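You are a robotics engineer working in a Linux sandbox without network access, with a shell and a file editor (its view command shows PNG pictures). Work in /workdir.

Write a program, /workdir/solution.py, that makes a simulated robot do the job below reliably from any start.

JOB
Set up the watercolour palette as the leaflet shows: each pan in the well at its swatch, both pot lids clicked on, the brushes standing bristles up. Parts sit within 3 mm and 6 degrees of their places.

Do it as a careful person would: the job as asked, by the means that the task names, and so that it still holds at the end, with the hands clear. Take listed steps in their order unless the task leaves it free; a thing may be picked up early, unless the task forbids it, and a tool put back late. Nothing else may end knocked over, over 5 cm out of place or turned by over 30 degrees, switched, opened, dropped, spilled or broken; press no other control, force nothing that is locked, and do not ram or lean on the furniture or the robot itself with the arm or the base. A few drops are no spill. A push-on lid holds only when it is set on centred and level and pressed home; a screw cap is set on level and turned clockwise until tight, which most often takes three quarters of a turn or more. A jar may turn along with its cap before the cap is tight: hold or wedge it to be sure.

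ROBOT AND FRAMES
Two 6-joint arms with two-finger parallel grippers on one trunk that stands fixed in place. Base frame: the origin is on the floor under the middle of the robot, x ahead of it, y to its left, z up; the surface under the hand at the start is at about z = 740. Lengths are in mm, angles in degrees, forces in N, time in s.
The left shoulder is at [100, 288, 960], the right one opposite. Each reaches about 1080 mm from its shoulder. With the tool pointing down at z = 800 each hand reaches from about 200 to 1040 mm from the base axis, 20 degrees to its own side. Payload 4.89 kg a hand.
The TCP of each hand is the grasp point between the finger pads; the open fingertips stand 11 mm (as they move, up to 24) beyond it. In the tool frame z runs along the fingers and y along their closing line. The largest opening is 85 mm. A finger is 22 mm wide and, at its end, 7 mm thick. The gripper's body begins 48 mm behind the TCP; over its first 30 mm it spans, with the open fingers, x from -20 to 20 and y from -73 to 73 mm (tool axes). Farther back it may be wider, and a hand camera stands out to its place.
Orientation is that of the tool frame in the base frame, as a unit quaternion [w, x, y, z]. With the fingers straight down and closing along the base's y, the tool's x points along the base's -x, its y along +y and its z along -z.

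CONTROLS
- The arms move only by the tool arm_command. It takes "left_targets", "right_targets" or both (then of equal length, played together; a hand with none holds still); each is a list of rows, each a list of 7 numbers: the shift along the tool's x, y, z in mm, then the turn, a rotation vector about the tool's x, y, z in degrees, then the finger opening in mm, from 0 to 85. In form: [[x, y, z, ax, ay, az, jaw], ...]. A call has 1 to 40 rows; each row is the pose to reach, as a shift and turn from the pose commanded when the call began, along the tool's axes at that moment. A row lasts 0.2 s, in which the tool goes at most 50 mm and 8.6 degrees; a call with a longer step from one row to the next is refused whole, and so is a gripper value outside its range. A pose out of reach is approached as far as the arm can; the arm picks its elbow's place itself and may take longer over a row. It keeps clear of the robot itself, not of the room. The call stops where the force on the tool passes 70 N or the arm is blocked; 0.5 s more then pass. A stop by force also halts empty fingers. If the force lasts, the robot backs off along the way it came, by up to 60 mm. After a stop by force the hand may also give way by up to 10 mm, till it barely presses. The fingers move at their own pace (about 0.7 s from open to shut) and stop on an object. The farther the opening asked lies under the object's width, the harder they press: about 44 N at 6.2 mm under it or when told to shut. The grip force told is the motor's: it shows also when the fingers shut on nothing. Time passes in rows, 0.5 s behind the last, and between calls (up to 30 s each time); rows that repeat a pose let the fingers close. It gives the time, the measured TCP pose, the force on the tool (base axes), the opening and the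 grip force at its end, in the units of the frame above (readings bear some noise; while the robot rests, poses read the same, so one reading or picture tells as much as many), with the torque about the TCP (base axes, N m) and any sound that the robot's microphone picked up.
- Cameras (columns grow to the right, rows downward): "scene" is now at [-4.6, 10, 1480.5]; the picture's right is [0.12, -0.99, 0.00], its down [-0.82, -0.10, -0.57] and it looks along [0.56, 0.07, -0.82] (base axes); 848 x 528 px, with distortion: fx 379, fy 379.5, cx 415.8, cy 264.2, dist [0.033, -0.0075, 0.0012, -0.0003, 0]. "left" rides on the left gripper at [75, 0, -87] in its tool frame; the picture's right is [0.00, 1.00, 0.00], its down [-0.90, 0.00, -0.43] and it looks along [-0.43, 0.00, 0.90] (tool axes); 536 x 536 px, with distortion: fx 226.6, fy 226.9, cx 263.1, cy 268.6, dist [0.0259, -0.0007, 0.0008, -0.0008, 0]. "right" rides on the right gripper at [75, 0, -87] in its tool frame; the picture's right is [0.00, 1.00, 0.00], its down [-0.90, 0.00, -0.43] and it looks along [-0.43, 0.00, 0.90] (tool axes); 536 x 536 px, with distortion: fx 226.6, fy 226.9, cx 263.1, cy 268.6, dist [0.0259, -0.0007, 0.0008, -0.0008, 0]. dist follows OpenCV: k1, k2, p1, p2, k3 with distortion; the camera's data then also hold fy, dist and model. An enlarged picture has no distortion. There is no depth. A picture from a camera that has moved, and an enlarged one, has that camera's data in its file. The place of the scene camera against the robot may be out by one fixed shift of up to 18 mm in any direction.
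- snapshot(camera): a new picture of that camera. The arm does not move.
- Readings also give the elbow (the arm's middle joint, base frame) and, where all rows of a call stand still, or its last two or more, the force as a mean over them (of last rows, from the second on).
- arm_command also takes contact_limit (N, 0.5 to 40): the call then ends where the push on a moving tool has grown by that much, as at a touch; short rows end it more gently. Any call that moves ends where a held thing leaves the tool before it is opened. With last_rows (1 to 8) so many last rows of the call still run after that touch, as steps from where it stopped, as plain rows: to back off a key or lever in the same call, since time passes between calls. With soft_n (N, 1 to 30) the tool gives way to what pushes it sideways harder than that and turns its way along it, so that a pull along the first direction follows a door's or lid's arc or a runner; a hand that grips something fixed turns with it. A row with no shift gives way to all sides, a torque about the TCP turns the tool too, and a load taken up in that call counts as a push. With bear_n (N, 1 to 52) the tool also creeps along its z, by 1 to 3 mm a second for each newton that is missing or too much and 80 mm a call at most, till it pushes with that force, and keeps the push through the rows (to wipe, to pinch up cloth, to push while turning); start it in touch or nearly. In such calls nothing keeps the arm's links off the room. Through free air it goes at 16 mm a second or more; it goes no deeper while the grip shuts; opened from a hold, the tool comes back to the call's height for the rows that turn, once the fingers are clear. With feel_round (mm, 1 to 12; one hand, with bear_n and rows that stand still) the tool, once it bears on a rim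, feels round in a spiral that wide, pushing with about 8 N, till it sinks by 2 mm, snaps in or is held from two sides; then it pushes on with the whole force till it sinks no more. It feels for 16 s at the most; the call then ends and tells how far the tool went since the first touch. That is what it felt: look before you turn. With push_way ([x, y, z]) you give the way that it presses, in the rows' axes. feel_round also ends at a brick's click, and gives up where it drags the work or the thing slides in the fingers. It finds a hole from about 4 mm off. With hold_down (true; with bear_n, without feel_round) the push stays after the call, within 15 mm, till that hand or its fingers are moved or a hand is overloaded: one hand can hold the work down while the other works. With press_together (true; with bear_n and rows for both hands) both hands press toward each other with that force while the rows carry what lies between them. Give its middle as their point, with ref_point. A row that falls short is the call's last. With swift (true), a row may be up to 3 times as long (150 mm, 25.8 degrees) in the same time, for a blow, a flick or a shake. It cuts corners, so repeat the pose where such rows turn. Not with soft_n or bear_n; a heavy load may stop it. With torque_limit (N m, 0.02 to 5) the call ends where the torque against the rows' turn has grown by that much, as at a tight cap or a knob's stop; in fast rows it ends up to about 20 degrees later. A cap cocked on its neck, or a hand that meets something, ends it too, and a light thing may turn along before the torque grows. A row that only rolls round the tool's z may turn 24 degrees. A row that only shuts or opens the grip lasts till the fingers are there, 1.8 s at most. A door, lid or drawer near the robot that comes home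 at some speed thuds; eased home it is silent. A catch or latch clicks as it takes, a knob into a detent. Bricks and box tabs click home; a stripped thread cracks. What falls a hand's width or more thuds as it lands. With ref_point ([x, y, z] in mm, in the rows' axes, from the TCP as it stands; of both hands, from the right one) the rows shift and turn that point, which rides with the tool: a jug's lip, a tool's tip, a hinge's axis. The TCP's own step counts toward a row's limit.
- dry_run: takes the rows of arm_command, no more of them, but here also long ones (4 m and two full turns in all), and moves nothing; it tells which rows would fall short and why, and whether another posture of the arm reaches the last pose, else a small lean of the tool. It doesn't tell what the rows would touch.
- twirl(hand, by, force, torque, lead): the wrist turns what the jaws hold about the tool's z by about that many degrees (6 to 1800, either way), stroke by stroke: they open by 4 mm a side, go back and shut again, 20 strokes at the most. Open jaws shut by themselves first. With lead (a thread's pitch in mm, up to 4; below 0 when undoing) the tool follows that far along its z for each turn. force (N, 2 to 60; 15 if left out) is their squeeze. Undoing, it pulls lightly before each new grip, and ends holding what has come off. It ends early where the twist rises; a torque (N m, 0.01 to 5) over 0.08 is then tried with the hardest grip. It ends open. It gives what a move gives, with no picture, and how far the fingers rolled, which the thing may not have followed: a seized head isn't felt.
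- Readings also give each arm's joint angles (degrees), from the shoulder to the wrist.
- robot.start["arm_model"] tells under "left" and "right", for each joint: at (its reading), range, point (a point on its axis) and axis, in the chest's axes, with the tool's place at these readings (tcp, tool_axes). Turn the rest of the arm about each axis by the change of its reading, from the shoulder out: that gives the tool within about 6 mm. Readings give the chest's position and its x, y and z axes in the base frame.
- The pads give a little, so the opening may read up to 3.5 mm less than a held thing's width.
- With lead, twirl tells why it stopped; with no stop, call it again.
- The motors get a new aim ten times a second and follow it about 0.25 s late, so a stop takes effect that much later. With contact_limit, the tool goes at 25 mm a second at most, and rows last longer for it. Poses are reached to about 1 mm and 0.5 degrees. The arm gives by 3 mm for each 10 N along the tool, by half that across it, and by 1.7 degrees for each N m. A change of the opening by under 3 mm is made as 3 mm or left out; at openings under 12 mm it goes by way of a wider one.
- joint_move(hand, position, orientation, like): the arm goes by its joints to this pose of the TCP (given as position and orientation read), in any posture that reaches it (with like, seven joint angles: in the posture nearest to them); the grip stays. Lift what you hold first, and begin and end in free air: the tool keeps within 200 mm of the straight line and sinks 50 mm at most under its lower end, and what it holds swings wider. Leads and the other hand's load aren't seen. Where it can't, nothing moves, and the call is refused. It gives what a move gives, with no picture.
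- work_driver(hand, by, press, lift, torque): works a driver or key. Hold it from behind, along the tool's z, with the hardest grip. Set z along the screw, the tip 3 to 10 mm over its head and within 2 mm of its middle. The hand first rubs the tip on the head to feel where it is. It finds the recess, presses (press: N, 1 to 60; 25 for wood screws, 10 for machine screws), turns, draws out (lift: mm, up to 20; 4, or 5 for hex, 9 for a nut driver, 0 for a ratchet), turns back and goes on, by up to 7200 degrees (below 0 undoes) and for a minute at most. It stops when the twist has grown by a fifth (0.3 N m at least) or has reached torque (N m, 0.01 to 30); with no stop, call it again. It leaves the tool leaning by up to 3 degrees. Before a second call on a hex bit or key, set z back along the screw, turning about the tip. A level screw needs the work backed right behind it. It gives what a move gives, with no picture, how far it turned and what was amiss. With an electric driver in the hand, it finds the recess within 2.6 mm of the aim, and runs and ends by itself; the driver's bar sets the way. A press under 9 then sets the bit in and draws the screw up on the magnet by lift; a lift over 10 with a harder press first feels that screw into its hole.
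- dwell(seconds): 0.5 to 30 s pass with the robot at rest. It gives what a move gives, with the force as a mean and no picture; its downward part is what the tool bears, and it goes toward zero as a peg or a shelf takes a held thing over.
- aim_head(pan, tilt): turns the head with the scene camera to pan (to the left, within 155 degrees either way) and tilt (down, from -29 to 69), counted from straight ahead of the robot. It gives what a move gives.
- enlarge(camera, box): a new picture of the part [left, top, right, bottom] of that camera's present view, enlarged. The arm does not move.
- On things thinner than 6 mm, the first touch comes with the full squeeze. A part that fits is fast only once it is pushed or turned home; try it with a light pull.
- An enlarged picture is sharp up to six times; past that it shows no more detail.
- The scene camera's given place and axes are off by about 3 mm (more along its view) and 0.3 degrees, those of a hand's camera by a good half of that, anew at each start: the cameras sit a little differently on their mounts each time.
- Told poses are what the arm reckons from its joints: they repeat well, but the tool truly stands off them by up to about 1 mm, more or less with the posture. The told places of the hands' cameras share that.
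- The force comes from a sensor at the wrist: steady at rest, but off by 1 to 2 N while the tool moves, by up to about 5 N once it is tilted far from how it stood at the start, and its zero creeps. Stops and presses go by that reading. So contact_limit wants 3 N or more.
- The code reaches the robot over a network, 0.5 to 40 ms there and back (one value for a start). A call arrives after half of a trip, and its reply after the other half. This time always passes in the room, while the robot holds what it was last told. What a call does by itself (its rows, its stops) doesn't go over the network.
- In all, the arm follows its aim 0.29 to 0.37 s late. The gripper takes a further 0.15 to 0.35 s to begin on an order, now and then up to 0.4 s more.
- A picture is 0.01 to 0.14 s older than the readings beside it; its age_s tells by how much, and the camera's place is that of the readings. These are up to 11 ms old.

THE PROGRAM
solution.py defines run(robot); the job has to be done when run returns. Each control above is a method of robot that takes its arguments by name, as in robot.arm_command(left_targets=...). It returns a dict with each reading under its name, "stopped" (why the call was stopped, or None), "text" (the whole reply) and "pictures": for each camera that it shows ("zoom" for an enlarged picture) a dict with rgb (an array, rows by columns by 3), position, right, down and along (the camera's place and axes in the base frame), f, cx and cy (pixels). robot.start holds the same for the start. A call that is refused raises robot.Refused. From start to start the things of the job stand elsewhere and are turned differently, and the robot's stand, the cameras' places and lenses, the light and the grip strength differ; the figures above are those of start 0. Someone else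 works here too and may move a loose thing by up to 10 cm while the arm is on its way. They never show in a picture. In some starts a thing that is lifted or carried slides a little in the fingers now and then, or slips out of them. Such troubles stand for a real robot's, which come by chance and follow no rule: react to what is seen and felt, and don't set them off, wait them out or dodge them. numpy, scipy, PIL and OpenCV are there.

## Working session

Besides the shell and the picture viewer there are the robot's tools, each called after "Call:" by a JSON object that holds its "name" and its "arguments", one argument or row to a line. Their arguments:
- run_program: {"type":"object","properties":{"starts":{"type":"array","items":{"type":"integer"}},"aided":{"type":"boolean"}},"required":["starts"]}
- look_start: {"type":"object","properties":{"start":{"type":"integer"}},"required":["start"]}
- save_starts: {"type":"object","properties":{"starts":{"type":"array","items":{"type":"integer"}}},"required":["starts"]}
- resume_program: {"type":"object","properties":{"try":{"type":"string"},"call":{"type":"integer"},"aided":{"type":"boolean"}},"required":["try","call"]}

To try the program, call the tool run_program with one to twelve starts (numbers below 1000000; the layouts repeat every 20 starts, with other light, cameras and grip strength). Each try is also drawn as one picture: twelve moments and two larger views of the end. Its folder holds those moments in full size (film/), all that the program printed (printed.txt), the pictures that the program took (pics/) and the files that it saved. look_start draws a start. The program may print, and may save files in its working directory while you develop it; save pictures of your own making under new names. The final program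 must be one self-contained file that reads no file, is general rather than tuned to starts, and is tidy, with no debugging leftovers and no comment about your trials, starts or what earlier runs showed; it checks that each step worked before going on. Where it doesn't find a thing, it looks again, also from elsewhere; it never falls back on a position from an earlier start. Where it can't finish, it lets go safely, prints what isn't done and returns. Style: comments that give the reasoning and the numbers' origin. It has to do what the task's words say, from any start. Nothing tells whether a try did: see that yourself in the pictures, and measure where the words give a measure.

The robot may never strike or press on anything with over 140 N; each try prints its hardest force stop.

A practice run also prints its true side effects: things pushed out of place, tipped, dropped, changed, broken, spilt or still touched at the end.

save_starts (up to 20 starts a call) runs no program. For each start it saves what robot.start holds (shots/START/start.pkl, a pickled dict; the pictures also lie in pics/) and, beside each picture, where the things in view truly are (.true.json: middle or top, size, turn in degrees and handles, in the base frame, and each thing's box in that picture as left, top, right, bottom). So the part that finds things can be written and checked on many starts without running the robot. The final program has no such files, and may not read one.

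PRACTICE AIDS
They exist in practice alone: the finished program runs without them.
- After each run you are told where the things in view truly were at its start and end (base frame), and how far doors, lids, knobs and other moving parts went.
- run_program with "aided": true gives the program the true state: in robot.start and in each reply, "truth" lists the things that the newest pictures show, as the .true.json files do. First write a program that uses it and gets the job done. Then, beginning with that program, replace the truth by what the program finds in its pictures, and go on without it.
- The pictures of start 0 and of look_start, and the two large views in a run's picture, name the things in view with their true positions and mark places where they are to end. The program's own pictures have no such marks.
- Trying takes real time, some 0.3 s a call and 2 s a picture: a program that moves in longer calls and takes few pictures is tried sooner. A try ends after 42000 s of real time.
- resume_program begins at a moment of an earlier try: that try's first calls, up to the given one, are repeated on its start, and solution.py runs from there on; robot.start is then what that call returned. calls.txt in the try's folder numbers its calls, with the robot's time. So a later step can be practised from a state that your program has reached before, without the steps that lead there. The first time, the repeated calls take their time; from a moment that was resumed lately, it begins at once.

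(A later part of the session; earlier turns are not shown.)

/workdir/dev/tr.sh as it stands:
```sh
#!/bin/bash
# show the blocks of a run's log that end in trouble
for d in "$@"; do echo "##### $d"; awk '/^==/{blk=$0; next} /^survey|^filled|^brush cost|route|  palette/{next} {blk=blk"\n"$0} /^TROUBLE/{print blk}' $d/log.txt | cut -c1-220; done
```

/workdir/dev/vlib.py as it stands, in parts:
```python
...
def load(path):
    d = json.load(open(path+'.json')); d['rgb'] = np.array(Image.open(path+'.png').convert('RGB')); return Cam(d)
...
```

Call:
{"name": "run_program", "arguments": {
  "starts": [1,3,6,7,8,9]
}}

```text
start 1: the program ran to its end; ended at 688 s after 492 calls; force stops 0; side effects: none; picture: runs/015_start1/film.png
truly, at the start (base frame, mm): wooden palette middle [760.0, 131.0, 751.0], turned -89.0 degrees; deep white pan middle [568.0, 380.0, 746.0], turned -98.0 degrees; deep silver pan middle [558.0, 167.0, 746.0], turned 34.0 degrees; deep gold pan middle [594.0, 314.0, 746.0], turned -121.0 degrees; deep copper pan middle [813.0, 345.0, 746.0], turned -87.0 degrees; deep bronze pan middle [623.0, 161.0, 746.0], turned 13.0 degrees; deep red pan middle [634.0, 417.0, 746.0], turned -102.0 degrees; deep pink pan middle [588.0, 233.0, 746.0], turned -83.0 degrees; deep purple pan middle [719.0, 327.0, 746.0], turned 9.0 degrees; deep blue pan middle [632.0, 41.0, 746.0], turned -7.0 degrees; deep teal pan middle [660.0, 325.0, 746.0], turned -88.0 degrees; deep green pan middle [634.0, 470.0, 746.0], turned -89.0 degrees; deep black pan middle [822.0, 397.0, 746.0], turned -6.0 degrees; steel water pot middle [789.0, -94.0, 757.0], turned -156.0 degrees; steel water pot middle [674.0, -79.0, 757.0], turned 93.0 degrees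; mixing dish middle [614.0, -27.0, 748.0], turned 9.0 degrees
truly, at the end (base frame, mm): wooden palette middle [761.0, 131.0, 751.0], turned -89.0 degrees; deep white pan middle [817.0, 255.0, 763.0], turned -109.0 degrees; deep silver pan middle [817.0, 206.0, 763.0], turned -26.0 degrees; deep gold pan middle [818.0, 158.0, 763.0], turned 168.0 degrees; deep copper pan middle [819.0, 110.0, 763.0], turned -75.0 degrees; deep bronze pan middle [762.0, 253.0, 763.0], turned 14.0 degrees; deep red pan middle [763.0, 206.0, 763.0], turned -54.0 degrees; deep pink pan middle [764.0, 157.0, 763.0], turned -132.0 degrees; deep purple pan middle [765.0, 110.0, 763.0], turned 10.0 degrees; deep blue pan middle [708.0, 252.0, 763.0], turned -31.0 degrees; deep teal pan middle [709.0, 204.0, 763.0], turned -111.0 degrees; deep green pan middle [711.0, 157.0, 763.0], turned -89.0 degrees; deep black pan middle [711.0, 108.0, 763.0], turned -102.0 degrees; steel water pot middle [817.0, 8.0, 774.0], turned -96.0 degrees; steel water pot middle [816.0, 59.0, 774.0], turned 69.0 degrees; mixing dish middle [722.0, 52.0, 765.0], turned -2.0 degrees
inner lid: it does not show in the fingers
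inner lid: it does not go into its place
not done: []

start 3: the program ran to its end; ended at 632 s after 459 calls; force stops 0; side effects: none; picture: runs/015_start3/film.png
truly, at the start (base frame, mm): wooden palette middle [690.0, 123.0, 751.0], turned -90.0 degrees; deep white pan middle [657.0, 393.0, 746.0], turned -57.0 degrees; deep silver pan middle [497.0, 217.0, 746.0], turned 81.0 degrees; deep gold pan middle [457.0, 290.0, 746.0], turned 157.0 degrees; deep copper pan middle [795.0, 308.0, 746.0], turned -85.0 degrees; deep bronze pan middle [471.0, -41.0, 746.0], turned 74.0 degrees; deep red pan middle [784.0, 471.0, 746.0], turned 69.0 degrees; deep pink pan middle [545.0, 159.0, 746.0], turned -179.0 degrees; deep purple pan middle [716.0, 358.0, 746.0], turned -81.0 degrees; deep blue pan middle [536.0, 76.0, 746.0], turned 62.0 degrees; deep teal pan middle [554.0, 335.0, 746.0], turned 15.0 degrees; deep green pan middle [631.0, 519.0, 746.0], turned -121.0 degrees; deep black pan middle [773.0, 394.0, 746.0], turned 64.0 degrees; steel water pot middle [838.0, -106.0, 757.0], turned -120.0 degrees; steel water pot middle [542.0, 6.0, 757.0], turned -45.0 degrees; mixing dish middle [576.0, -203.0, 748.0], turned 86.0 degrees
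truly, at the end (base frame, mm): wooden palette middle [690.0, 123.0, 751.0], turned -90.0 degrees; deep white pan middle [748.0, 245.0, 763.0], turned -114.0 degrees; deep silver pan middle [748.0, 197.0, 763.0], turned 21.0 degrees; deep gold pan middle [748.0, 148.0, 763.0], turned 85.0 degrees; deep copper pan middle [748.0, 101.0, 763.0], turned -157.0 degrees; deep bronze pan middle [694.0, 244.0, 763.0], turned 98.0 degrees; deep red pan middle [694.0, 197.0, 763.0], turned 69.0 degrees; deep pink pan middle [694.0, 149.0, 763.0], turned 145.0 degrees; deep purple pan middle [695.0, 101.0, 763.0], turned -141.0 degrees; deep blue pan middle [640.0, 244.0, 763.0], turned 98.0 degrees; deep teal pan middle [640.0, 197.0, 763.0], turned -33.0 degrees; deep green pan middle [640.0, 149.0, 763.0], turned -145.0 degrees; deep black pan middle [641.0, 101.0, 763.0], turned -20.0 degrees; steel water pot middle [744.0, -1.0, 774.0], turned -120.0 degrees; steel water pot middle [744.0, 51.0, 774.0], turned -9.0 degrees; mixing dish middle [650.0, 45.0, 765.0], turned 158.0 degrees
white pan: the fingers did not close on it
not done: []

start 6: the program ran to its end; ended at 571 s after 421 calls; force stops 0; side effects: none; picture: runs/015_start6/film.png
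truly, at the start (base frame, mm): wooden palette middle [708.0, 99.0, 751.0], turned -89.0 degrees; deep white pan middle [671.0, 393.0, 746.0], turned -115.0 degrees; deep silver pan middle [521.0, 205.0, 746.0], turned -161.0 degrees; deep gold pan middle [538.0, 375.0, 746.0], turned -108.0 degrees; deep copper pan middle [836.0, 243.0, 746.0], turned -94.0 degrees; deep bronze pan middle [518.0, -20.0, 746.0], turned 42.0 degrees; deep red pan middle [750.0, 513.0, 746.0], turned -64.0 degrees; deep pink pan middle [543.0, 264.0, 746.0], turned 160.0 degrees; deep purple pan middle [776.0, 297.0, 746.0], turned -55.0 degrees; deep blue pan middle [518.0, 122.0, 746.0], turned -21.0 degrees; deep teal pan middle [648.0, 298.0, 746.0], turned 118.0 degrees; deep green pan middle [629.0, 484.0, 746.0], turned -131.0 degrees; deep black pan middle [854.0, 441.0, 746.0], turned -42.0 degrees; steel water pot middle [849.0, -63.0, 757.0], turned -69.0 degrees; steel water pot middle [772.0, -93.0, 757.0], turned -97.0 degrees; mixing dish middle [816.0, -230.0, 748.0], turned 76.0 degrees
truly, at the end (base frame, mm): wooden palette middle [708.0, 99.0, 751.0], turned -89.0 degrees; deep white pan middle [764.0, 222.0, 763.0], turned -149.0 degrees; deep silver pan middle [764.0, 174.0, 763.0], turned -112.0 degrees; deep gold pan middle [766.0, 126.0, 763.0], turned 168.0 degrees; deep copper pan middle [767.0, 78.0, 763.0], turned -166.0 degrees; deep bronze pan middle [709.0, 221.0, 763.0], turned 66.0 degrees; deep red pan middle [711.0, 172.0, 763.0], turned -88.0 degrees; deep pink pan middle [711.0, 124.0, 763.0], turned 112.0 degrees; deep purple pan middle [713.0, 77.0, 763.0], turned -43.0 degrees; deep blue pan middle [656.0, 219.0, 763.0], turned -8.0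 degrees; deep teal pan middle [657.0, 171.0, 763.0], turned 70.0 degrees; deep green pan middle [658.0, 123.0, 763.0], turned -143.0 degrees; deep black pan middle [658.0, 75.0, 763.0], turned -15.0 degrees; steel water pot middle [765.0, -25.0, 774.0], turned -9.0 degrees; steel water pot middle [764.0, 27.0, 774.0], turned -97.0 degrees; mixing dish middle [670.0, 19.0, 765.0], turned 150.0 degrees
white pan: the left arm was stopped: stopped in row 2 (left hand): the held thing left the tool; the commanded pose is now the measured one
not done: []

start 7: the program ran to its end; ended at 853 s after 714 calls; force stops 0; side effects: none; picture: runs/015_start7/film.png
truly, at the start (base frame, mm): wooden palette middle [634.0, 184.0, 751.0], turned -87.0 degrees; deep white pan middle [609.0, 518.0, 746.0], turned -151.0 degrees; deep silver pan middle [496.0, 296.0, 746.0], turned -115.0 degrees; deep gold pan middle [502.0, 414.0, 746.0], turned -108.0 degrees; deep copper pan middle [738.0, 396.0, 746.0], turned 109.0 degrees; deep bronze pan middle [501.0, 10.0, 746.0], turned 141.0 degrees; deep red pan middle [608.0, 444.0, 746.0], turned -91.0 degrees; deep pink pan middle [421.0, 313.0, 746.0], turned -40.0 degrees; deep purple pan middle [639.0, 378.0, 746.0], turned -87.0 degrees; deep blue pan middle [498.0, 72.0, 746.0], turned 101.0 degrees; deep teal pan middle [556.0, 396.0, 746.0], turned -96.0 degrees; deep green pan middle [536.0, 562.0, 746.0], turned -64.0 degrees; deep black pan middle [701.0, 492.0, 746.0], turned 160.0 degrees; steel water pot middle [703.0, -37.0, 757.0], turned -52.0 degrees; steel water pot middle [623.0, -38.0, 757.0], turned -98.0 degrees; mixing dish middle [465.0, 207.0, 748.0], turned 23.0 degrees
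truly, at the end (base frame, mm): wooden palette middle [634.0, 184.0, 751.0], turned -87.0 degrees; deep white pan middle [686.0, 309.0, 763.0], turned 113.0 degrees; deep silver pan middle [688.0, 261.0, 763.0], turned 173.0 degrees; deep gold pan middle [691.0, 214.0, 763.0], turned -48.0 degrees; deep copper pan middle [694.0, 166.0, 763.0], turned 25.0 degrees; deep bronze pan middle [632.0, 306.0, 763.0], turned -171.0 degrees; deep red pan middle [634.0, 258.0, 763.0], turned -151.0 degrees; deep pink pan middle [637.0, 211.0, 763.0], turned -88.0 degrees; deep purple pan middle [640.0, 163.0, 763.0], turned -98.0 degrees; deep blue pan middle [578.0, 304.0, 763.0], turned 125.0 degrees; deep teal pan middle [581.0, 256.0, 763.0], turned -156.0 degrees; deep green pan middle [582.0, 208.0, 763.0], turned -64.0 degrees; deep black pan middle [586.0, 159.0, 763.0], turned 76.0 degrees; steel water pot middle [696.0, 64.0, 774.0], turned -88.0 degrees; steel water pot middle [693.0, 114.0, 774.0], turned -135.0 degrees; mixing dish middle [599.0, 105.0, 765.0], turned -1.0 degrees
white pan: it does not go into its place
blue brush: it was not found
blue brush: it was not found
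blue brush: it was not found
blue brush: it was not found
blue brush: it was not found
blue brush: it was not found
not done: ['blue brush']

start 8: the program ran to its end; ended at 655 s after 474 calls; force stops 0; side effects: none; picture: runs/015_start8/film.png
truly, at the start (base frame, mm): wooden palette middle [641.0, 118.0, 751.0], turned -89.0 degrees; deep white pan middle [663.0, 403.0, 746.0], turned 18.0 degrees; deep silver pan middle [381.0, 281.0, 746.0], turned 65.0 degrees; deep gold pan middle [491.0, 410.0, 746.0], turned -104.0 degrees; deep copper pan middle [719.0, 313.0, 746.0], turned -65.0 degrees; deep bronze pan middle [496.0, 29.0, 746.0], turned 98.0 degrees; deep red pan middle [552.0, 485.0, 746.0], turned 56.0 degrees; deep pink pan middle [439.0, 156.0, 746.0], turned -96.0 degrees; deep purple pan middle [615.0, 319.0, 746.0], turned -118.0 degrees; deep blue pan middle [499.0, 113.0, 746.0], turned -33.0 degrees; deep teal pan middle [464.0, 313.0, 746.0], turned 26.0 degrees; deep green pan middle [435.0, 490.0, 746.0], turned -12.0 degrees; deep black pan middle [773.0, 436.0, 746.0], turned 8.0 degrees; steel water pot middle [708.0, -92.0, 757.0], turned -38.0 degrees; steel water pot middle [620.0, -93.0, 757.0], turned 133.0 degrees; mixing dish middle [412.0, -212.0, 748.0], turned -63.0 degrees
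truly, at the end (base frame, mm): wooden palette middle [641.0, 118.0, 751.0], turned -89.0 degrees; deep white pan middle [697.0, 241.0, 763.0], turned -44.0 degrees; deep silver pan middle [698.0, 192.0, 763.0], turned -7.0 degrees; deep gold pan middle [698.0, 144.0, 763.0], turned -56.0 degrees; deep copper pan middle [699.0, 97.0, 763.0], turned -41.0 degrees; deep bronze pan middle [643.0, 240.0, 763.0], turned 109.0 degrees; deep red pan middle [644.0, 192.0, 763.0], turned 44.0 degrees; deep pink pan middle [644.0, 144.0, 763.0], turned -132.0 degrees; deep purple pan middle [645.0, 96.0, 763.0], turned -166.0 degrees; deep blue pan middle [589.0, 239.0, 763.0], turned -21.0 degrees; deep teal pan middle [590.0, 191.0, 763.0], turned -22.0 degrees; deep green pan middle [591.0, 143.0, 763.0], turned 0.0 degrees; deep black pan middle [591.0, 95.0, 763.0], turned 20.0 degrees; steel water pot middle [696.0, -5.0, 774.0], turned 20.0 degrees; steel water pot middle [695.0, 45.0, 774.0], turned 158.0 degrees; mixing dish middle [602.0, 39.0, 765.0], turned -3.0 degrees
white pan: it is not where it was seen
outer lid: it does not show in the fingers
not done: []

start 9: the program ran to its end; ended at 834 s after 653 calls; force stops 0; side effects: none; picture: runs/015_start9/film.png
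truly, at the start (base frame, mm): wooden palette middle [695.0, 170.0, 751.0], turned -90.0 degrees; deep white pan middle [667.0, 568.0, 746.0], turned 11.0 degrees; deep silver pan middle [556.0, 324.0, 746.0], turned -177.0 degrees; deep gold pan middle [543.0, 465.0, 746.0], turned 26.0 degrees; deep copper pan middle [822.0, 364.0, 746.0], turned 73.0 degrees; deep bronze pan middle [536.0, 163.0, 746.0], turned 90.0 degrees; deep red pan middle [769.0, 450.0, 746.0], turned 14.0 degrees; deep pink pan middle [479.0, 300.0, 746.0], turned -124.0 degrees; deep purple pan middle [703.0, 403.0, 746.0], turned 142.0 degrees; deep blue pan middle [472.0, 135.0, 746.0], turned -49.0 degrees; deep teal pan middle [632.0, 444.0, 746.0], turned -47.0 degrees; deep green pan middle [600.0, 545.0, 746.0], turned 142.0 degrees; deep black pan middle [724.0, 519.0, 746.0], turned 89.0 degrees; steel water pot middle [762.0, -41.0, 757.0], turned 11.0 degrees; steel water pot middle [695.0, -35.0, 757.0], turned -163.0 degrees; mixing dish middle [485.0, -189.0, 748.0], turned 142.0 degrees
truly, at the end (base frame, mm): wooden palette middle [695.0, 171.0, 751.0], turned -90.0 degrees; deep white pan middle [754.0, 293.0, 763.0], turned -48.0 degrees; deep silver pan middle [754.0, 244.0, 763.0], turned 122.0 degrees; deep gold pan middle [754.0, 197.0, 763.0], turned 39.0 degrees; deep copper pan middle [754.0, 148.0, 763.0], turned 121.0 degrees; deep bronze pan middle [700.0, 292.0, 763.0], turned 101.0 degrees; deep red pan middle [699.0, 244.0, 763.0], turned -71.0 degrees; deep pink pan middle [699.0, 196.0, 763.0], turned -171.0 degrees; deep purple pan middle [699.0, 149.0, 763.0], turned 82.0 degrees; deep blue pan middle [646.0, 293.0, 763.0], turned -26.0 degrees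; deep teal pan middle [646.0, 245.0, 763.0], turned -11.0 degrees; deep green pan middle [645.0, 197.0, 763.0], turned 142.0 degrees; deep black pan middle [646.0, 149.0, 763.0], turned 101.0 degrees; steel water pot middle [749.0, 46.0, 774.0], turned 83.0 degrees; steel water pot middle [750.0, 97.0, 774.0], turned -128.0 degrees; mixing dish middle [656.0, 93.0, 765.0], turned -158.0 degrees
gold pan: it does not go into its place
between parts: the right arm fell short
red brush: it does not show in the fingers
blue brush: it does not sit right
blue brush: it is not where it was seen
blue brush: it is not where it was seen
blue brush: it is not where it was seen
blue brush: it is not where it was seen
blue brush: it is not where it was seen
not done: ['blue brush']
```

```bash
cd /workdir && dev/tr.sh runs/015_start*
```

```text
##### runs/015_start1
== inner lid 406.3 584
plan right lean -9 yaw [-48. -48.] cost 2.36 from [ 836.03 -183.23  740.  ] 0 to [815.32  59.   782.5 ]
  located [ 838.34 -184.16  739.57] off [ 2.32 -0.93 -0.43] [ 0.18  0.88 98.  ]
  down [0.19 0.34 0.32] False
  gripped 40.8 32.2 [0.0, -0.3, 0.3]
  held [ 4.42  0.07 25.76] moved [-0.22  0.35  0.29] [ 0.45  0.88 75.  ]
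  lowered [0.45 1.02 8.76] True [0.4, 0.1, -0.4]
  held [ 6.47 -0.33 25.1 ] moved [-1.73  1.31  0.32] [ 0.67  0.42 81.  ]
TROUBLE it does not show in the fingers
== inner lid 406.3 630
plan right lean -9 yaw [72. 48.] cost 2.41 from [ 836.03 -183.23  740.  ] 0 to [815.4   59.09 782.5 ]
  located [ 837.31 -183.    739.42] off [ 1.28  0.23 -0.58] [ 0.16  0.95 98.  ]
  down [ 0.16 -0.09  0.27] False
  gripped 40.8 32.5 [0.0, -0.4, 0.7]
  held [ 3.97  0.02 26.18] moved [ 0.08  0.11 -0.1 ] [ 0.52  0.88 76.  ]
  lowered [ 0.03 -0.45  8.51] True [-0.6, -0.6, 1.0]
  held [ 4.13 -0.09 25.85] moved [-0.06 -0.23  0.3 ] [ 0.23  0.87 78.  ]
  lowered [ 0.13 -0.02  8.68] True [-0.4, -0.3, 0.7]
  held [ 4.05 -0.05 25.82] moved [0.02 0.08 0.04] [ 0.89  0.9  77.  ]
  lowered [-0.21 -0.08  8.28] True [-0.6, -0.5, -0.1]
  held [ 1.2   0.33 28.22] moved [ 1.8   2.61 -2.  ] [ 1.22  0.58 84.  ]
  lowered [-0.33  0.21  6.69] True [-0.2, 0.3, 0.8]
TROUBLE it does not go into its place
##### runs/015_start3
== white pan 18.5 61
plan left lean -9 yaw [24. -0.] cost 1.0 from [656. 393. 740.] 0 to [747.85 245.56 757.5 ]
  located [656.42 393.7  740.45] off [0.42 0.7  0.45] [  0.01   1.   163.  ]
  down [ 0.11 -0.18  0.21] False
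  gripped 26.5 0.0 [0.7, -0.1, 0.3]
TROUBLE the fingers did not close on it
##### runs/015_start6
== white pan 18.3 64
plan left lean -9 yaw [36. -0.] cost 1.02 from [669. 391. 740.] 0 to [762.37 221.12 757.5 ]
  located [671.81 392.71 740.45] off [2.81 1.71 0.45] [  0.1   1.  163. ]
  down [0.32 0.51 0.01] False
  gripped 32.9 28.2 [0.1, 0.0, 0.9]
  held [ 4.86  0.15 29.91] moved [ 0.46  0.15 -0.36] [  0.17   0.88 142.  ]
  REPLY 35.7 None stopped in row 2 (left hand): the held thing left the tool; the commanded pose is now the measured one [764.5 220.9 797.3] 25.9
TROUBLE the left arm was stopped: stopped in row 2 (left hand): the held thing left the tool; the commanded pose is now the measured one
##### runs/015_start7
== white pan 18.6 64
plan left lean -17 yaw [72. 12.] cost 1.5 from [610. 517. 740.] 0 to [685.94 309.02 757.5 ]
  located [609.95 517.87 740.38] off [-0.05  0.87  0.38] [  0.12   0.99 163.  ]
  down [-0.05  0.17  0.01] False
  gripped 32.7 18.7 [1.2, -0.8, 0.8]
  held [ 8.03 -0.11 29.76] moved [ 0.08 -0.09 -0.09] [  0.13   0.88 139.  ]
  lowered [0.23 0.11 3.05] True [0.3, -0.5, 0.2]
  held [ 8.02 -0.1  29.65] moved [-0.02  0.01  0.11] [  0.29   0.93 139.  ]
  lowered [0.2  0.09 2.65] True [0.2, -1.1, 0.1]
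  held [ 7.81 -0.02 29.55] moved [0.16 0.11 0.15] [  0.11   0.89 139.  ]
  lowered [0.32 0.13 2.86] True [0.1, -0.9, 0.4]
  held [ 8.01  0.02 29.34] moved [-0.26 -0.02  0.14] [  0.13   0.88 139.  ]
  lowered [0.04 0.22 2.85] True [1.4, -0.9, 0.3]
TROUBLE it does not go into its place
== blue brush 632.0 829
plan left lean -25 yaw [-24.] cost 0.67 from [583.04  48.56 744.  ] 0 to None
  check [-0.03  0.01 -0.  ] [ 1.34  0.1  81.  ]
TROUBLE it was not found
== blue brush 670.0 870
plan left lean -25 yaw [-24.] cost 0.67 from [583.25  48.45 744.  ] 0 to None
  check [-0.04  0.02 -0.  ] [ 1.23  0.11 81.  ]
TROUBLE it was not found
== blue brush 708.0 910
plan left lean -25 yaw [-36.] cost 0.68 from [583.21  48.36 744.  ] 0 to None
  check [ 0.06 -0.13 -0.  ] [ 4.85  0.14 81.  ]
TROUBLE it was not found
== blue brush 746.6 950
plan left lean -25 yaw [-24.] cost 0.65 from [583.15  48.61 744.  ] 0 to None
  check [-0.03  0.01 -0.  ] [ 1.79  0.09 81.  ]
TROUBLE it was not found
== blue brush 784.8 992
plan left lean -25 yaw [-36.] cost 0.7 from [583.34  48.66 744.  ] 0 to None
  check [-0.05  0.03 -0.  ] [ 3.67  0.09 81.  ]
TROUBLE it was not found
== blue brush 823.2 1034
plan left lean -25 yaw [-36.] cost 0.68 from [583.23  48.66 744.  ] 0 to None
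  check [-0.07  0.04 -0.  ] [ 3.65  0.11 81.  ]
TROUBLE it was not found
##### runs/015_start8
== white pan 18.7 63
plan left lean -9 yaw [48. -0.] cost 1.05 from [664. 403. 740.] 0 to [697.87 240.32 757.5 ]
  located [663.59 399.35 762.87] off [-0.41 -3.65 22.87] [ 27.93   0.07 164.  ]
TROUBLE it is not where it was seen
== outer lid 504.9 704
plan right lean 0 yaw [12. 48.] cost 1.94 from [ 770.95 -178.24  740.  ] 0 to [696.52  -5.79 782.5 ]
  located [ 773.67 -178.1   739.53] off [ 2.72  0.13 -0.47] [ 0.06  0.9  97.  ]
  down [-0.07  0.8  -0.6 ] False
  gripped 40.9 27.0 [0.1, 0.3, 0.5]
  held [ 0.36  0.11 23.63] moved [-0.26 -0.12  0.44] [ 0.42  0.78 86.  ]
  lowered [-0.27  0.01  8.69] True [-0.2, 0.1, 1.0]
  held [ 0.78 -0.21 23.99] moved [-0.04 -0.53 -0.36] [ 0.4   0.85 80.  ]
  lowered [-0.82 -0.23  8.57] True [0.4, 0.1, 1.1]
  held [ 0.55  0.1  23.68] moved [-0.08  0.39  0.3 ] [ 1.33  0.86 82.  ]
  lowered [-0.28  0.21  8.26] True [0.4, 0.0, -0.5]
  held [ 1.65  0.06 23.74] moved [-0.7  -0.85 -0.08] [ 2.1   0.39 81.  ]
TROUBLE it does not show in the fingers
##### runs/015_start9
== gold pan 73.1 127
plan left lean -9 yaw [24. 72.] cost 1.19 from [542. 465. 740.] 0 to [753.29 197.26 757.5 ]
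  located [543.21 466.25 740.43] off [1.21 1.25 0.43] [  0.07   0.98 163.  ]
  down [0.12 0.36 0.33] False
  gripped 32.7 21.4 [-0.2, 0.6, -0.2]
  held [ 5.26  0.37 29.77] moved [-0.43 -0.13  0.04] [  0.51   0.77 142.  ]
  lowered [-0.39  0.11  2.7 ] True [-0.6, 0.3, -1.4]
  held [ 5.29  0.29 29.83] moved [ 0.07 -0.05 -0.06] [  0.36   0.8  142.  ]
  lowered [-0.28  0.28  2.83] True [-0.8, -0.4, -1.0]
  held [ 5.27  0.52 29.68] moved [-0.22  0.07  0.15] [  0.31   0.81 142.  ]
  lowered [-0.39  0.14  3.25] True [-1.1, 0.1, -0.5]
  held [ 5.33  0.18 29.62] moved [ 0.29 -0.18  0.05] [  0.49   0.81 141.  ]
  lowered [-0.29  0.16  2.69] True [-0.4, 0.6, -1.3]
TROUBLE it does not go into its place
== outer lid 380.5 705
plan right lean 0 yaw [-12.  48.] cost 1.98 from [ 596.7 -155.2  740. ] 0 to [749.19  47.16 782.5 ]
  located [ 597.44 -154.95  739.26] off [ 0.74  0.25 -0.74] [ 0.27  0.86 97.  ]
  down [ 0.76 -0.25 -0.33] False
  gripped 40.7 21.2 [1.3, -0.3, 0.0]
  held [ 0.81  0.25 23.96] moved [-0.22  0.12  0.37] [ 0.61  0.74 80.  ]
  lowered [-0.19  0.22  2.3 ] True [1.1, -0.3, 1.2]
  check [-0.82  0.17  1.18] [ 0.5   0.85 97.  ]
   touch [0.62 0.46 0.41] [0.7, -0.2, 1.8] None
   15 [ 0.43  0.97 -0.29] [-0.1, -1.1, 14.8] None
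  REPLY 560.4 snap None [750.6  47.1 816.9] 0.0
   27 [ 0.47  0.79 -1.48] [-2.5, -2.4, 27.1] snap
  check [-0.78 -0.08  0.09] [ 0.43  0.84 97.  ]
TROUBLE the right arm fell short
== red brush 380.5 753
plan right lean -25 yaw [24. 24.] cost 0.69 from [508.02 -82.22 747.  ] 0 to [687.18  39.1  744.  ]
  located [506.92 -82.78 747.  ] off [-1.09 -0.56 -0.  ] [ 0.17  0.65 81.  ]
  down [-0.41 -0.3   0.25] False
  gripped 9.9 24.4 [1.5, 0.1, 0.9]
  held [30.51  0.28 78.82] moved [ 0.19  0.4  -0.64] [ 0.25  0.44 96.  ]
TROUBLE it does not show in the fingers
== blue brush 635.3 833
plan right lean -25 yaw [24. 24.] cost 0.7 from [562.86 -69.75 746.99] 0 to [635.19  39.04 744.  ]
  located [561.87 -70.08 746.99] off [-0.99 -0.34 -0.  ] [ 0.05  0.64 81.  ]
  down [-0.25  0.31  0.26] False
  gripped 9.9 22.0 [1.6, 0.0, 0.6]
  held [31.19 -0.23 78.43] moved [ 0.17 -0.18 -0.55] [ 0.1   0.72 94.  ]
  lowered [-0.44  0.39  1.04] True [1.6, -0.1, 1.8]
  check [ 0.15  0.03 -0.  ] [ 2.69  0.4  81.  ]
TROUBLE it does not sit right
== blue brush 709.8 897
plan left lean -25 yaw [-24.] cost 0.7 from [634.64  39.27 744.  ] 0 to None
  check [-0.19  0.1   0.  ] [ 4.96  0.72 81.  ]
plan left lean -25 yaw [-18. -24.] cost 0.73 from [634.64  39.27 744.  ] 0 to [635.42  39.48 744.16]
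  located [635.21  33.33 744.  ] off [ 0.57 -5.94 -0.  ] [ 0.02  0.23 81.  ]
TROUBLE it is not where it was seen
== blue brush 745.7 935
plan left lean -25 yaw [-24.] cost 0.7 from [634.51  39.09 744.  ] 0 to None
  check [-0.13  0.06 -0.  ] [ 4.91  0.69 81.  ]
plan left lean -25 yaw [-18. -24.] cost 0.73 from [634.51  39.09 744.  ] 0 to [635.55  39.45 743.98]
  located [635.37  33.15 744.  ] off [ 0.86 -5.95 -0.  ] [ 0.01  0.24 81.  ]
TROUBLE it is not where it was seen
== blue brush 770.0 962
plan left lean -25 yaw [-24.] cost 0.7 from [634.68  39.47 744.  ] 0 to None
  check [-0.21  0.12  0.  ] [ 4.97  0.73 81.  ]
plan left lean -25 yaw [-18. -24.] cost 0.73 from [634.68  39.47 744.  ] 0 to [635.35  39.61 743.91]
  located [634.93  33.53 744.  ] off [ 0.26 -5.94 -0.  ] [ 0.04  0.2  81.  ]
TROUBLE it is not where it was seen
== blue brush 793.9 990
plan left lean -25 yaw [-24.] cost 0.7 from [634.98  39.4  744.  ] 0 to None
  check [-0.22  0.13  0.  ] [ 5.    0.75 81.  ]
plan left lean -25 yaw [-18. -24.] cost 0.73 from [634.98  39.4  744.  ] 0 to [635.43  39.37 743.89]
  located [634.55  33.67 744.  ] off [-0.43 -5.73 -0.  ] [ 0.04  0.21 81.  ]
TROUBLE it is not where it was seen
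== blue brush 818.3 1018
plan left lean -25 yaw [-24.] cost 0.7 from [634.44  39.45 744.  ] 0 to None
  check [-0.19  0.1   0.  ] [ 4.95  0.71 81.  ]
plan left lean -25 yaw [-18. -24.] cost 0.73 from [634.44  39.45 744.  ] 0 to [635.47  39.42 743.85]
  located [635.22  33.44 744.  ] off [ 0.78 -6.01 -0.  ] [ 0.03  0.23 81.  ]
TROUBLE it is not where it was seen
```

View /workdir/runs/015_start7/film.png

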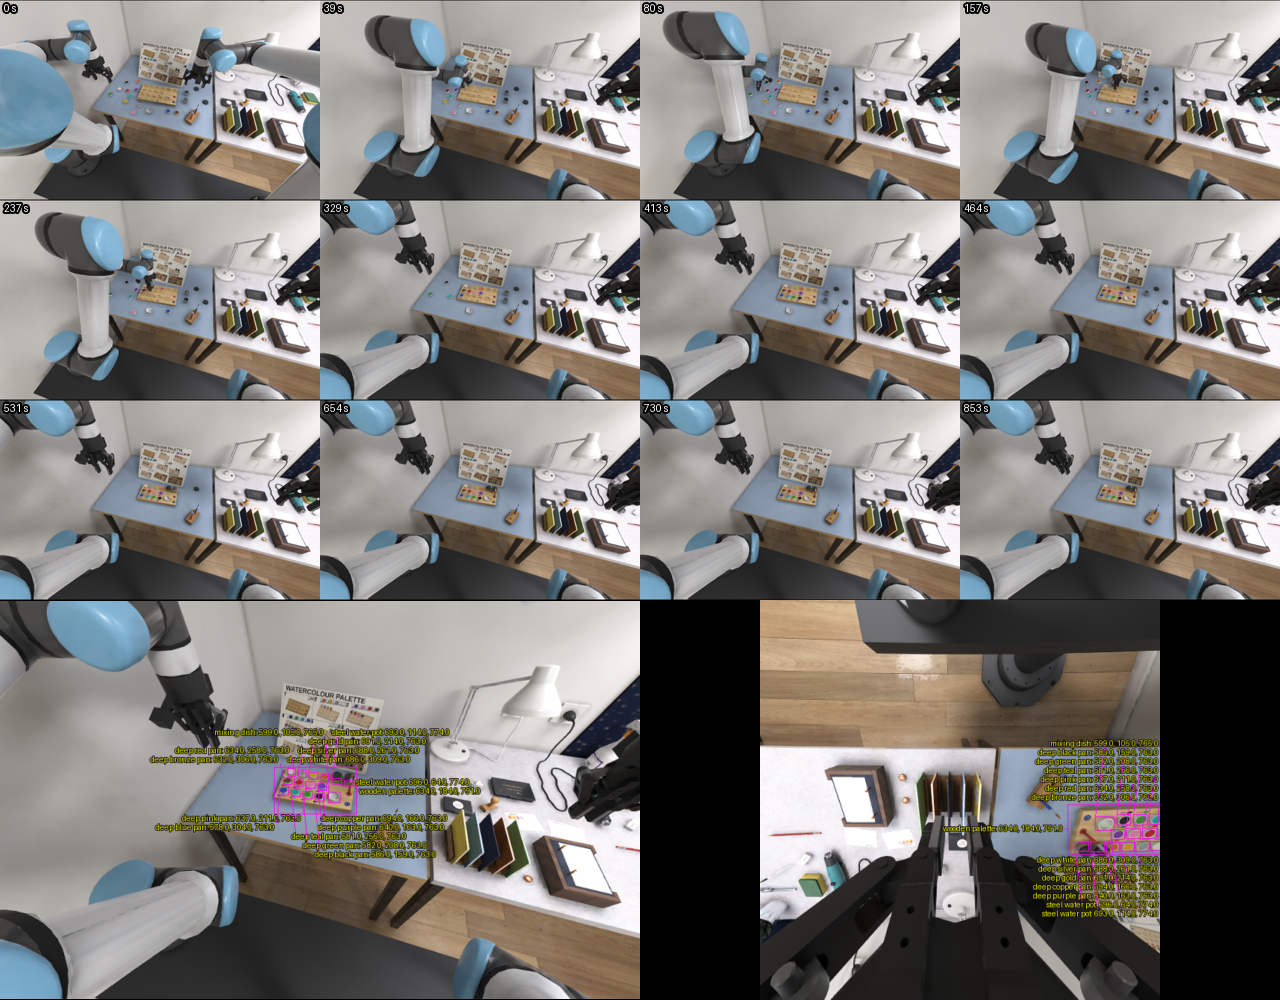

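```bash
cd /workdir && cat dev/ls.py; cat dev/t.py; grep -n "brush cost" runs/015_start7/log.txt | sed -n '1,8p;100,140p'; grep -n "^survey" runs/015_start7/log.txt | sed -n '1,3p;18,24p'; ls runs/015_start7/pics | wc -l; ls runs/015_start7/pics | tail -12
```

```text
import sys,os,re
sys.path.insert(0,'/workdir/dev')
from vlib import sheet
def hand_pics(run):
    fs=sorted((f[:-4] for f in os.listdir(run+'/pics') if f.endswith('.png')),key=lambda f:int(f.split('_')[0]))
    import json
    out=[]
    for f in fs:
        d=json.load(open(f'{run}/pics/{f}.json'))
        if f.endswith('zoom') and d['position'][2]<1400: out.append(f)
    return out
if __name__=='__main__':
    run=sys.argv[1]; fs=hand_pics(run)
    if len(sys.argv)==2: print(list(enumerate(fs)))
    else:
        sel=[fs[int(i)] for i in sys.argv[2].split(',')]
        print(sel); sheet([f'{run}/pics/{f}.png' for f in sel],'/workdir/v/a.png',int(sys.argv[3]) if len(sys.argv)>3 else 3,float(sys.argv[4]) if len(sys.argv)>4 else 0.7)
import sys,glob,json,pickle,time
import numpy as np, cv2
from PIL import Image
np.set_printoptions(precision=2,suppress=True,linewidth=170)
sys.path.insert(0,'/workdir/dev')
from vlib import sheet
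_src=''.join(open(f).read() for f in sorted(glob.glob('/workdir/src/*.py')))+'\nlog=print\n'
open('/tmp/_sol.py','w').write(_src)
exec(compile(_src,'/tmp/_sol.py','exec'))
def pic(path):
    path=path.replace('.png','')
    d=json.load(open(path+'.json')); d['rgb']=np.array(Image.open(path+'.png').convert('RGB')); return d
NOM=Frame(np.array([75.,0,-87.]),np.array([[0,1,0],[-0.9026,0,-0.4305],[-0.4305,0,0.9026]]).T)
def V(path,gap=None,mount=None):
    v=View(pic(path),mount or Frame(np.zeros(3)))
    if gap is not None:
        v.tool=v.frame.carry(NOM.relative(Frame(np.zeros(3)))); v.gap=gap
    return v
def draw(v,outline,pose,im=None,col=(0,255,0),k=1):
    im=cv2.resize(v.rgb.astype(np.uint8),None,fx=k,fy=k,interpolation=cv2.INTER_CUBIC) if im is None else im
    P=pose.out(outline(pose.into(v.frame.at))[0]); s=v.shows(P)
    for uv in v.project(P[s]): cv2.circle(im,tuple(np.rint(((uv+.5)*k-.5)*8).astype(int)),6,col,-1,cv2.LINE_AA,3)
    return im
def truth(s):
    th={}
    for c in ['scene','left','right']:
        for t in json.load(open(f'/workdir/shots/{s%20}/pics/000_{c}.true.json'))['things']: th[(t['name'],tuple(t['centre']))]=t
    return list(th.values())
def eul(f): return Rotation.from_matrix(f.axes).as_euler('xyz',degrees=True)
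12:brush cost red brush [634.6   51.66 744.  ] 0.6
13:brush cost blue brush [582.69  48.68 744.  ] 0.6
15:brush cost red brush [ 517.61 -113.93  747.  ] 0.6
16:brush cost red brush [466.82 -90.35 747.  ] 0.1673816268039521
17:brush cost red brush [634.6   51.66 744.  ] 0.6
18:brush cost red brush [582.69  48.68 744.  ] 0.5439383152973334
19:brush cost blue brush [ 517.61 -113.93  747.  ] 0.09662240692397837
20:brush cost blue brush [466.82 -90.35 747.  ] 0.5895056277222737
277:brush cost blue brush [582.69  48.74 744.  ] 0.6
292:brush cost red brush [634.6   51.64 744.  ] 0.6
293:brush cost blue brush [582.68  48.73 744.  ] 0.6
295:brush cost red brush [ 517.59 -113.91  747.  ] 0.6
296:brush cost red brush [466.81 -90.31 747.  ] 0.1617718383550246
297:brush cost red brush [634.6   51.64 744.  ] 0.6
298:brush cost red brush [582.68  48.73 744.  ] 0.545726227080427
299:brush cost blue brush [ 517.59 -113.91  747.  ] 0.09821347262491115
300:brush cost blue brush [466.81 -90.31 747.  ] 0.5893817833136702
301:brush cost blue brush [634.6   51.64 744.  ] 0.6
302:brush cost blue brush [582.68  48.73 744.  ] 0.6
317:brush cost red brush [634.57  51.66 744.  ] 0.6
318:brush cost blue brush [582.65  48.76 744.  ] 0.6
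320:brush cost red brush [ 517.53 -114.13  747.  ] 0.6
321:brush cost red brush [466.82 -90.38 747.  ] 0.1631089583108318
322:brush cost red brush [634.57  51.66 744.  ] 0.6
323:brush cost red brush [582.65  48.76 744.  ] 0.5445856286989269
324:brush cost blue brush [ 517.53 -114.13  747.  ] 0.09585268791275418
325:brush cost blue brush [466.82 -90.38 747.  ] 0.5890791732771085
326:brush cost blue brush [634.57  51.66 744.  ] 0.6
327:brush cost blue brush [582.65  48.76 744.  ] 0.6
342:brush cost red brush [634.53  51.69 744.  ] 0.6
343:brush cost blue brush [582.61  48.79 744.  ] 0.6
345:brush cost red brush [ 517.51 -114.07  747.  ] 0.6
346:brush cost red brush [466.79 -90.34 747.  ] 0.1594287355629557
347:brush cost red brush [634.53  51.69 744.  ] 0.6
348:brush cost red brush [582.61  48.79 744.  ] 0.5428120682834717
349:brush cost blue brush [ 517.51 -114.07  747.  ] 0.0939139805456674
350:brush cost blue brush [466.79 -90.34 747.  ] 0.5890437261405599
351:brush cost blue brush [634.53  51.69 744.  ] 0.6
352:brush cost blue brush [582.61  48.79 744.  ] 0.6
370:brush cost red brush [634.46  51.66 744.  ] 0.6
371:brush cost blue brush [582.54  48.76 744.  ] 0.6
373:brush cost red brush [ 517.58 -113.94  747.  ] 0.6
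374:brush cost red brush [466.8  -90.31 747.  ] 0.1568280390022743
375:brush cost red brush [634.46  51.66 744.  ] 0.6
376:brush cost red brush [582.54  48.76 744.  ] 0.544308256437128
377:brush cost blue brush [ 517.58 -113.94  747.  ] 0.1013135232245947
378:brush cost blue brush [466.8  -90.31 747.  ] 0.58937778989789
379:brush cost blue brush [634.46  51.66 744.  ] 0.6
380:brush cost blue brush [582.54  48.76 744.  ] 0.6
1:survey palette [637.12 190.15 758.16] -86.7 1.0 leaflet [791.18 220.4  740.  ] 0.93 block [491.93 -95.44 767.  ] 0.77
11:survey palette [635.03 183.9  762.04] -86.72 1.0 leaflet [793.05 213.37 740.  ] 0.79 block [ 492.22 -102.13  767.  ] 0.78
45:survey palette [635.15 183.9  762.05] -86.76 0.99 leaflet [793.08 213.01 740.  ] 0.82 block [ 492.2  -102.16  767.  ] 0.8
444:survey palette [635.02 183.85 762.47] -86.82 0.98 leaflet [793.13 212.88 740.  ] 0.82 block [ 492.19 -102.22  767.  ] 0.82
474:survey palette [635.06 183.89 762.45] -86.81 0.98 leaflet [793.13 212.86 740.  ] 0.82 block [ 492.18 -102.15  767.  ] 0.83
515:survey palette [635.01 183.91 762.48] -86.81 0.98 leaflet [793.08 213.18 740.  ] 0.84 block [ 492.21 -102.14  767.  ] 0.75
540:survey palette [635.21 183.85 762.56] -86.64 0.99 leaflet [ 469.64 -248.18  740.  ] 0.15 block [823.16 213.37 767.  ] 0.47
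573:survey palette [635.44 183.72 762.65] -86.65 0.99 leaflet [ 469.36 -247.55  740.  ] 0.13 block [823.52 213.45 767.  ] 0.48
606:survey palette [635.38 183.65 762.67] -86.64 0.99 leaflet [ 473.51 -244.44  740.  ] 0.19 block [823.71 213.99 767.  ] 0.47
639:survey palette [635.38 183.87 762.4 ] -86.67 0.99 leaflet [ 482.97 -242.96  740.  ] 0.08 block [823.35 213.56 767.  ] 0.48
806
751_left.json
751_left.png
752_zoom.json
752_zoom.png
753_zoom.json
753_zoom.png
754_zoom.json
754_zoom.png
755_zoom.json
755_zoom.png
756_zoom.json
756_zoom.png
```

```bash
cd /workdir && awk '/^== outer lid/{p=1} p' runs/015_start9/log.txt | grep -v "^brush cost" | cut -c1-200 | head -70
```

```text
== outer lid 380.5 705
plan right lean 0 yaw [-12.  48.] cost 1.98 from [ 596.7 -155.2  740. ] 0 to [749.19  47.16 782.5 ]
  route 3 z 1150 925 least 62.1 ends 23.1
  located [ 597.44 -154.95  739.26] off [ 0.74  0.25 -0.74] [ 0.27  0.86 97.  ]
  down [ 0.76 -0.25 -0.33] False
  gripped 40.7 21.2 [1.3, -0.3, 0.0]
  route 3 z 806 829 least 11.8 ends 23.7
  held [ 0.81  0.25 23.96] moved [-0.22  0.12  0.37] [ 0.61  0.74 80.  ]
  palette [695.49 170.75 761.72] [-89.92   0.02   0.79  85.  ]
  lowered [-0.19  0.22  2.3 ] True [1.1, -0.3, 1.2]
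  palette [695.71 170.65 761.8 ] [-90.11   0.1    0.77 104.  ]
  check [-0.82  0.17  1.18] [ 0.5   0.85 97.  ]
   touch [0.62 0.46 0.41] [0.7, -0.2, 1.8] None
   15 [ 0.43  0.97 -0.29] [-0.1, -1.1, 14.8] None
  REPLY 560.4 snap None [750.6  47.1 816.9] 0.0
   27 [ 0.47  0.79 -1.48] [-2.5, -2.4, 27.1] snap
  palette [695.84 170.65 761.93] [-90.11   0.16   0.72 106.  ]
  check [-0.78 -0.08  0.09] [ 0.43  0.84 97.  ]
  route 3 z 925 1150 least 62.1 ends 54.7
TROUBLE the right arm fell short
survey palette [695.03 171.11 762.66] -89.94 0.99 leaflet [828.32 101.26 740.  ] 0.88 block [535.34 -76.09 767.  ] 0.61
cost []
== red brush 380.5 753
plan right lean -25 yaw [24. 24.] cost 0.69 from [508.02 -82.22 747.  ] 0 to [687.18  39.1  744.  ]
  route 3 z 1150 938 least 111.1 ends 111.1
  located [506.92 -82.78 747.  ] off [-1.09 -0.56 -0.  ] [ 0.17  0.65 81.  ]
  down [-0.41 -0.3   0.25] False
  gripped 9.9 24.4 [1.5, 0.1, 0.9]
  route 4 z 866 866 least 20.0 ends 5.7
  held [30.51  0.28 78.82] moved [ 0.19  0.4  -0.64] [ 0.25  0.44 96.  ]
TROUBLE it does not show in the fingers
  route 4 z 866 866 least 20.2 ends 29.9
  route 3 z 933 1150 least 113.1 ends 114.0
survey palette [695.1  171.13 762.67] -89.94 0.99 leaflet [828.37 101.25 740.  ] 0.89 block [535.24 -76.04 767.  ] 0.6
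cost []
== red brush 380.5 786
plan left lean -25 yaw [-36. -24.] cost 0.74 from [507.92 -82.19 747.  ] 0 to [687.25  39.12 744.  ]
  route 3 z 1150 938 least 91.8 ends 91.8
  located [507.46 -80.67 747.  ] off [-0.45  1.52 -0.  ] [ 0.11  0.79 81.  ]
  down [ 1.46  0.69 -0.14] False
  gripped 9.9 24.3 [0.7, 0.2, 1.6]
  route 4 z 865 865 least 20.2 ends 2.8
  held [31.69  0.19 78.23] moved [ 0.22  0.11 -1.01] [  0.42   0.8  104.  ]
  palette [696.13 171.31 762.02] [-90.24   0.2    1.    88.  ]
  lowered [1.08 0.53 1.08] True [1.2, 0.4, 1.8]
  palette [696.07 171.36 761.83] [-90.25   0.17   1.    88.  ]
  check [-0.07  0.08 -0.  ] [ 0.21  0.74 81.  ]
  route 3 z 932 1150 least 91.7 ends 91.7
survey palette [694.99 171.03 762.75] -89.95 0.99 leaflet [828.4 101.2 740. ] 0.87 block [535.55 -75.86 767.  ] 0.56
cost []
== outer lid 635.3 820
plan right lean 0 yaw [48.] cost 1.35 from [748.95  46.54 782.5 ] 0 to None
  route 3 z 1150 925 least 60.8 ends 24.2
  palette [695.53 170.9  762.07] [-90.02   0.04   0.7   99.  ]
  check [-0.49  0.12 -0.15] [ 0.28  0.81 97.  ]
  route 3 z 925 1150 least 60.8 ends 24.2
survey palette [695.04 171.11 762.76] -89.93 0.99 leaflet [828.44 101.25 740.  ] 0.88 block [535.53 -75.83 767.  ] 0.61
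cost []
== blue brush 635.3 833
plan right lean -25 yaw [24. 24.] cost 0.7 from [562.86 -69.75 746.99] 0 to [635.19  39.04 744.  ]
  route 3 z 1150 938 least 114.0 ends 114.0
  located [561.87 -70.08 746.99] off [-0.99 -0.34 -0.  ] [ 0.05  0.64 81.  ]
  down [-0.25  0.31  0.26] False
  gripped 9.9 22.0 [1.6, 0.0, 0.6]
  route 3 z 866 866 least 25.6 ends 8.8
  held [31.19 -0.23 78.43] moved [ 0.17 -0.18 -0.55] [ 0.1   0.72 94.  ]
  palette [695.86 170.24 762.02] [-90.04   0.16   0.88 310.  ]
  lowered [-0.44  0.39  1.04] True [1.6, -0.1, 1.8]
  palette [695.66 170.55 761.99] [-90.     0.08   0.88 254.  ]
  check [ 0.15  0.03 -0.  ] [ 2.69  0.4  81.  ]
```

```bash
cd /workdir && python dev/ls.py runs/015_start9 | tr ')' '\n' | tail -32 | tr '\n' ' '; grep -n "arm_command" runs/015_start9/calls.txt | awk -F: '{print $2}' | head -0; awk '$0 ~ /5[5-7][0-9]\.[0-9]/' runs/015_start9/calls.txt | cut -c1-200 | head -30
```

```text
, (117, '621_zoom' , (118, '623_zoom' , (119, '633_zoom' , (120, '634_zoom' , (121, '635_zoom' , (122, '636_zoom' , (123, '637_zoom' , (124, '641_zoom' , (125, '642_zoom' , (126, '643_zoom' , (127, '644_zoom' , (128, '645_zoom' , (129, '648_zoom' , (130, '650_zoom' , (131, '660_zoom' , (132, '661_zoom' , (133, '662_zoom' , (134, '663_zoom' , (135, '664_zoom' , (136, '668_zoom' , (137, '669_zoom' , (138, '670_zoom' , (139, '671_zoom' , (140, '672_zoom' , (141, '675_zoom' , (142, '677_zoom' , (143, '687_zoom' , (144, '688_zoom' , (145, '689_zoom' , (146, '690_zoom' , (147, '691_zoom' ] 402 551.1 s arm_command
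403 551.1 s enlarge
404 553.1 s arm_command
405 554.2 s arm_command
406 555.9 s arm_command
407 558.2 s arm_command
408 560.4 s arm_command
409 562.1 s arm_command
410 563.9 s arm_command
411 563.9 s enlarge
412 568.6 s arm_command
413 568.6 s snapshot
414 568.6 s enlarge
415 568.6 s enlarge
416 568.7 s enlarge
417 568.7 s enlarge
418 568.7 s enlarge
419 573.6 s arm_command
420 573.6 s enlarge
421 574.9 s arm_command
```

```bash
cd /workdir && python dev/ls.py runs/015_start9 | tr ')' '\n' | sed -n 50,75p | tr '\n' ' '; python - <<'E'
import json
for n in (413,):
    d=json.load(open(f'/workdir/runs/015_start9/pics/{n}_scene.json')); print({k:v for k,v in d.items() if k!='rgb'})
E
ls runs/015_start9/; sed -n 408,470p runs/015_start9/calls.txt | tr '\n' ';'
```

```text
, (49, '340_zoom' , (50, '349_zoom' , (51, '354_zoom' , (52, '360_zoom' , (53, '369_zoom' , (54, '374_zoom' , (55, '380_zoom' , (56, '389_zoom' , (57, '394_zoom' , (58, '398_zoom' , (59, '402_zoom' , (60, '407_zoom' , (61, '412_zoom' , (62, '420_zoom' , (63, '430_zoom' , (64, '435_zoom' , (65, '440_zoom' , (66, '449_zoom' , (67, '458_zoom' , (68, '463_zoom' , (69, '478_zoom' , (70, '483_zoom' , (71, '488_zoom' , (72, '497_zoom' , (73, '506_zoom' , (74, '511_zoom' calls.txt
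film
film.png
log.txt
pics
printed.txt
solution.py
408 560.4 s arm_command;409 562.1 s arm_command;410 563.9 s arm_command;411 563.9 s enlarge;412 568.6 s arm_command;413 568.6 s snapshot;414 568.6 s enlarge;415 568.6 s enlarge;416 568.7 s enlarge;417 568.7 s enlarge;418 568.7 s enlarge;419 573.6 s arm_command;420 573.6 s enlarge;421 574.9 s arm_command;422 582.4 s arm_command;423 584.1 s arm_command;424 588.2 s arm_command;425 588.2 s enlarge;426 589.5 s arm_command;427 592.9 s arm_command;428 596.9 s arm_command;429 598.4 s arm_command;430 601.0 s arm_command;431 603.7 s arm_command;432 603.7 s snapshot;433 603.8 s enlarge;434 603.8 s enlarge;435 603.8 s enlarge;436 603.9 s enlarge;437 603.9 s enlarge;438 609.0 s arm_command;439 609.0 s enlarge;440 610.1 s arm_command;441 617.6 s arm_command;442 619.3 s arm_command;443 623.4 s arm_command;444 623.4 s enlarge;445 624.6 s arm_command;446 627.5 s arm_command;447 629.2 s arm_command;448 631.9 s arm_command;449 631.9 s enlarge;450 635.3 s arm_command;451 635.3 s snapshot;452 635.3 s enlarge;453 635.4 s enlarge;454 635.4 s enlarge;455 635.4 s enlarge;456 635.4 s enlarge;457 642.4 s arm_command;458 642.4 s enlarge;459 647.1 s arm_command;460 647.1 s snapshot;461 647.1 s enlarge;462 647.1 s enlarge;463 647.1 s enlarge;464 647.2 s enlarge;465 647.2 s enlarge;466 652.2 s arm_command;467 652.2 s enlarge;468 653.5 s arm_command;469 661.0 s arm_command;470 663.4 s arm_command;Traceback (most recent call last):
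  File "<stdin>", line 3, in <module>
FileNotFoundError: [Errno 2] No such file or directory: '/workdir/runs/015_start9/pics/413_scene.json'
```

```bash
cd /workdir && python dev/ls.py runs/015_start9 62,63,66,68,69,70,71,72,73 3 0.75
```

```text
['420_zoom', '430_zoom', '449_zoom', '463_zoom', '478_zoom', '483_zoom', '488_zoom', '497_zoom', '506_zoom']
```

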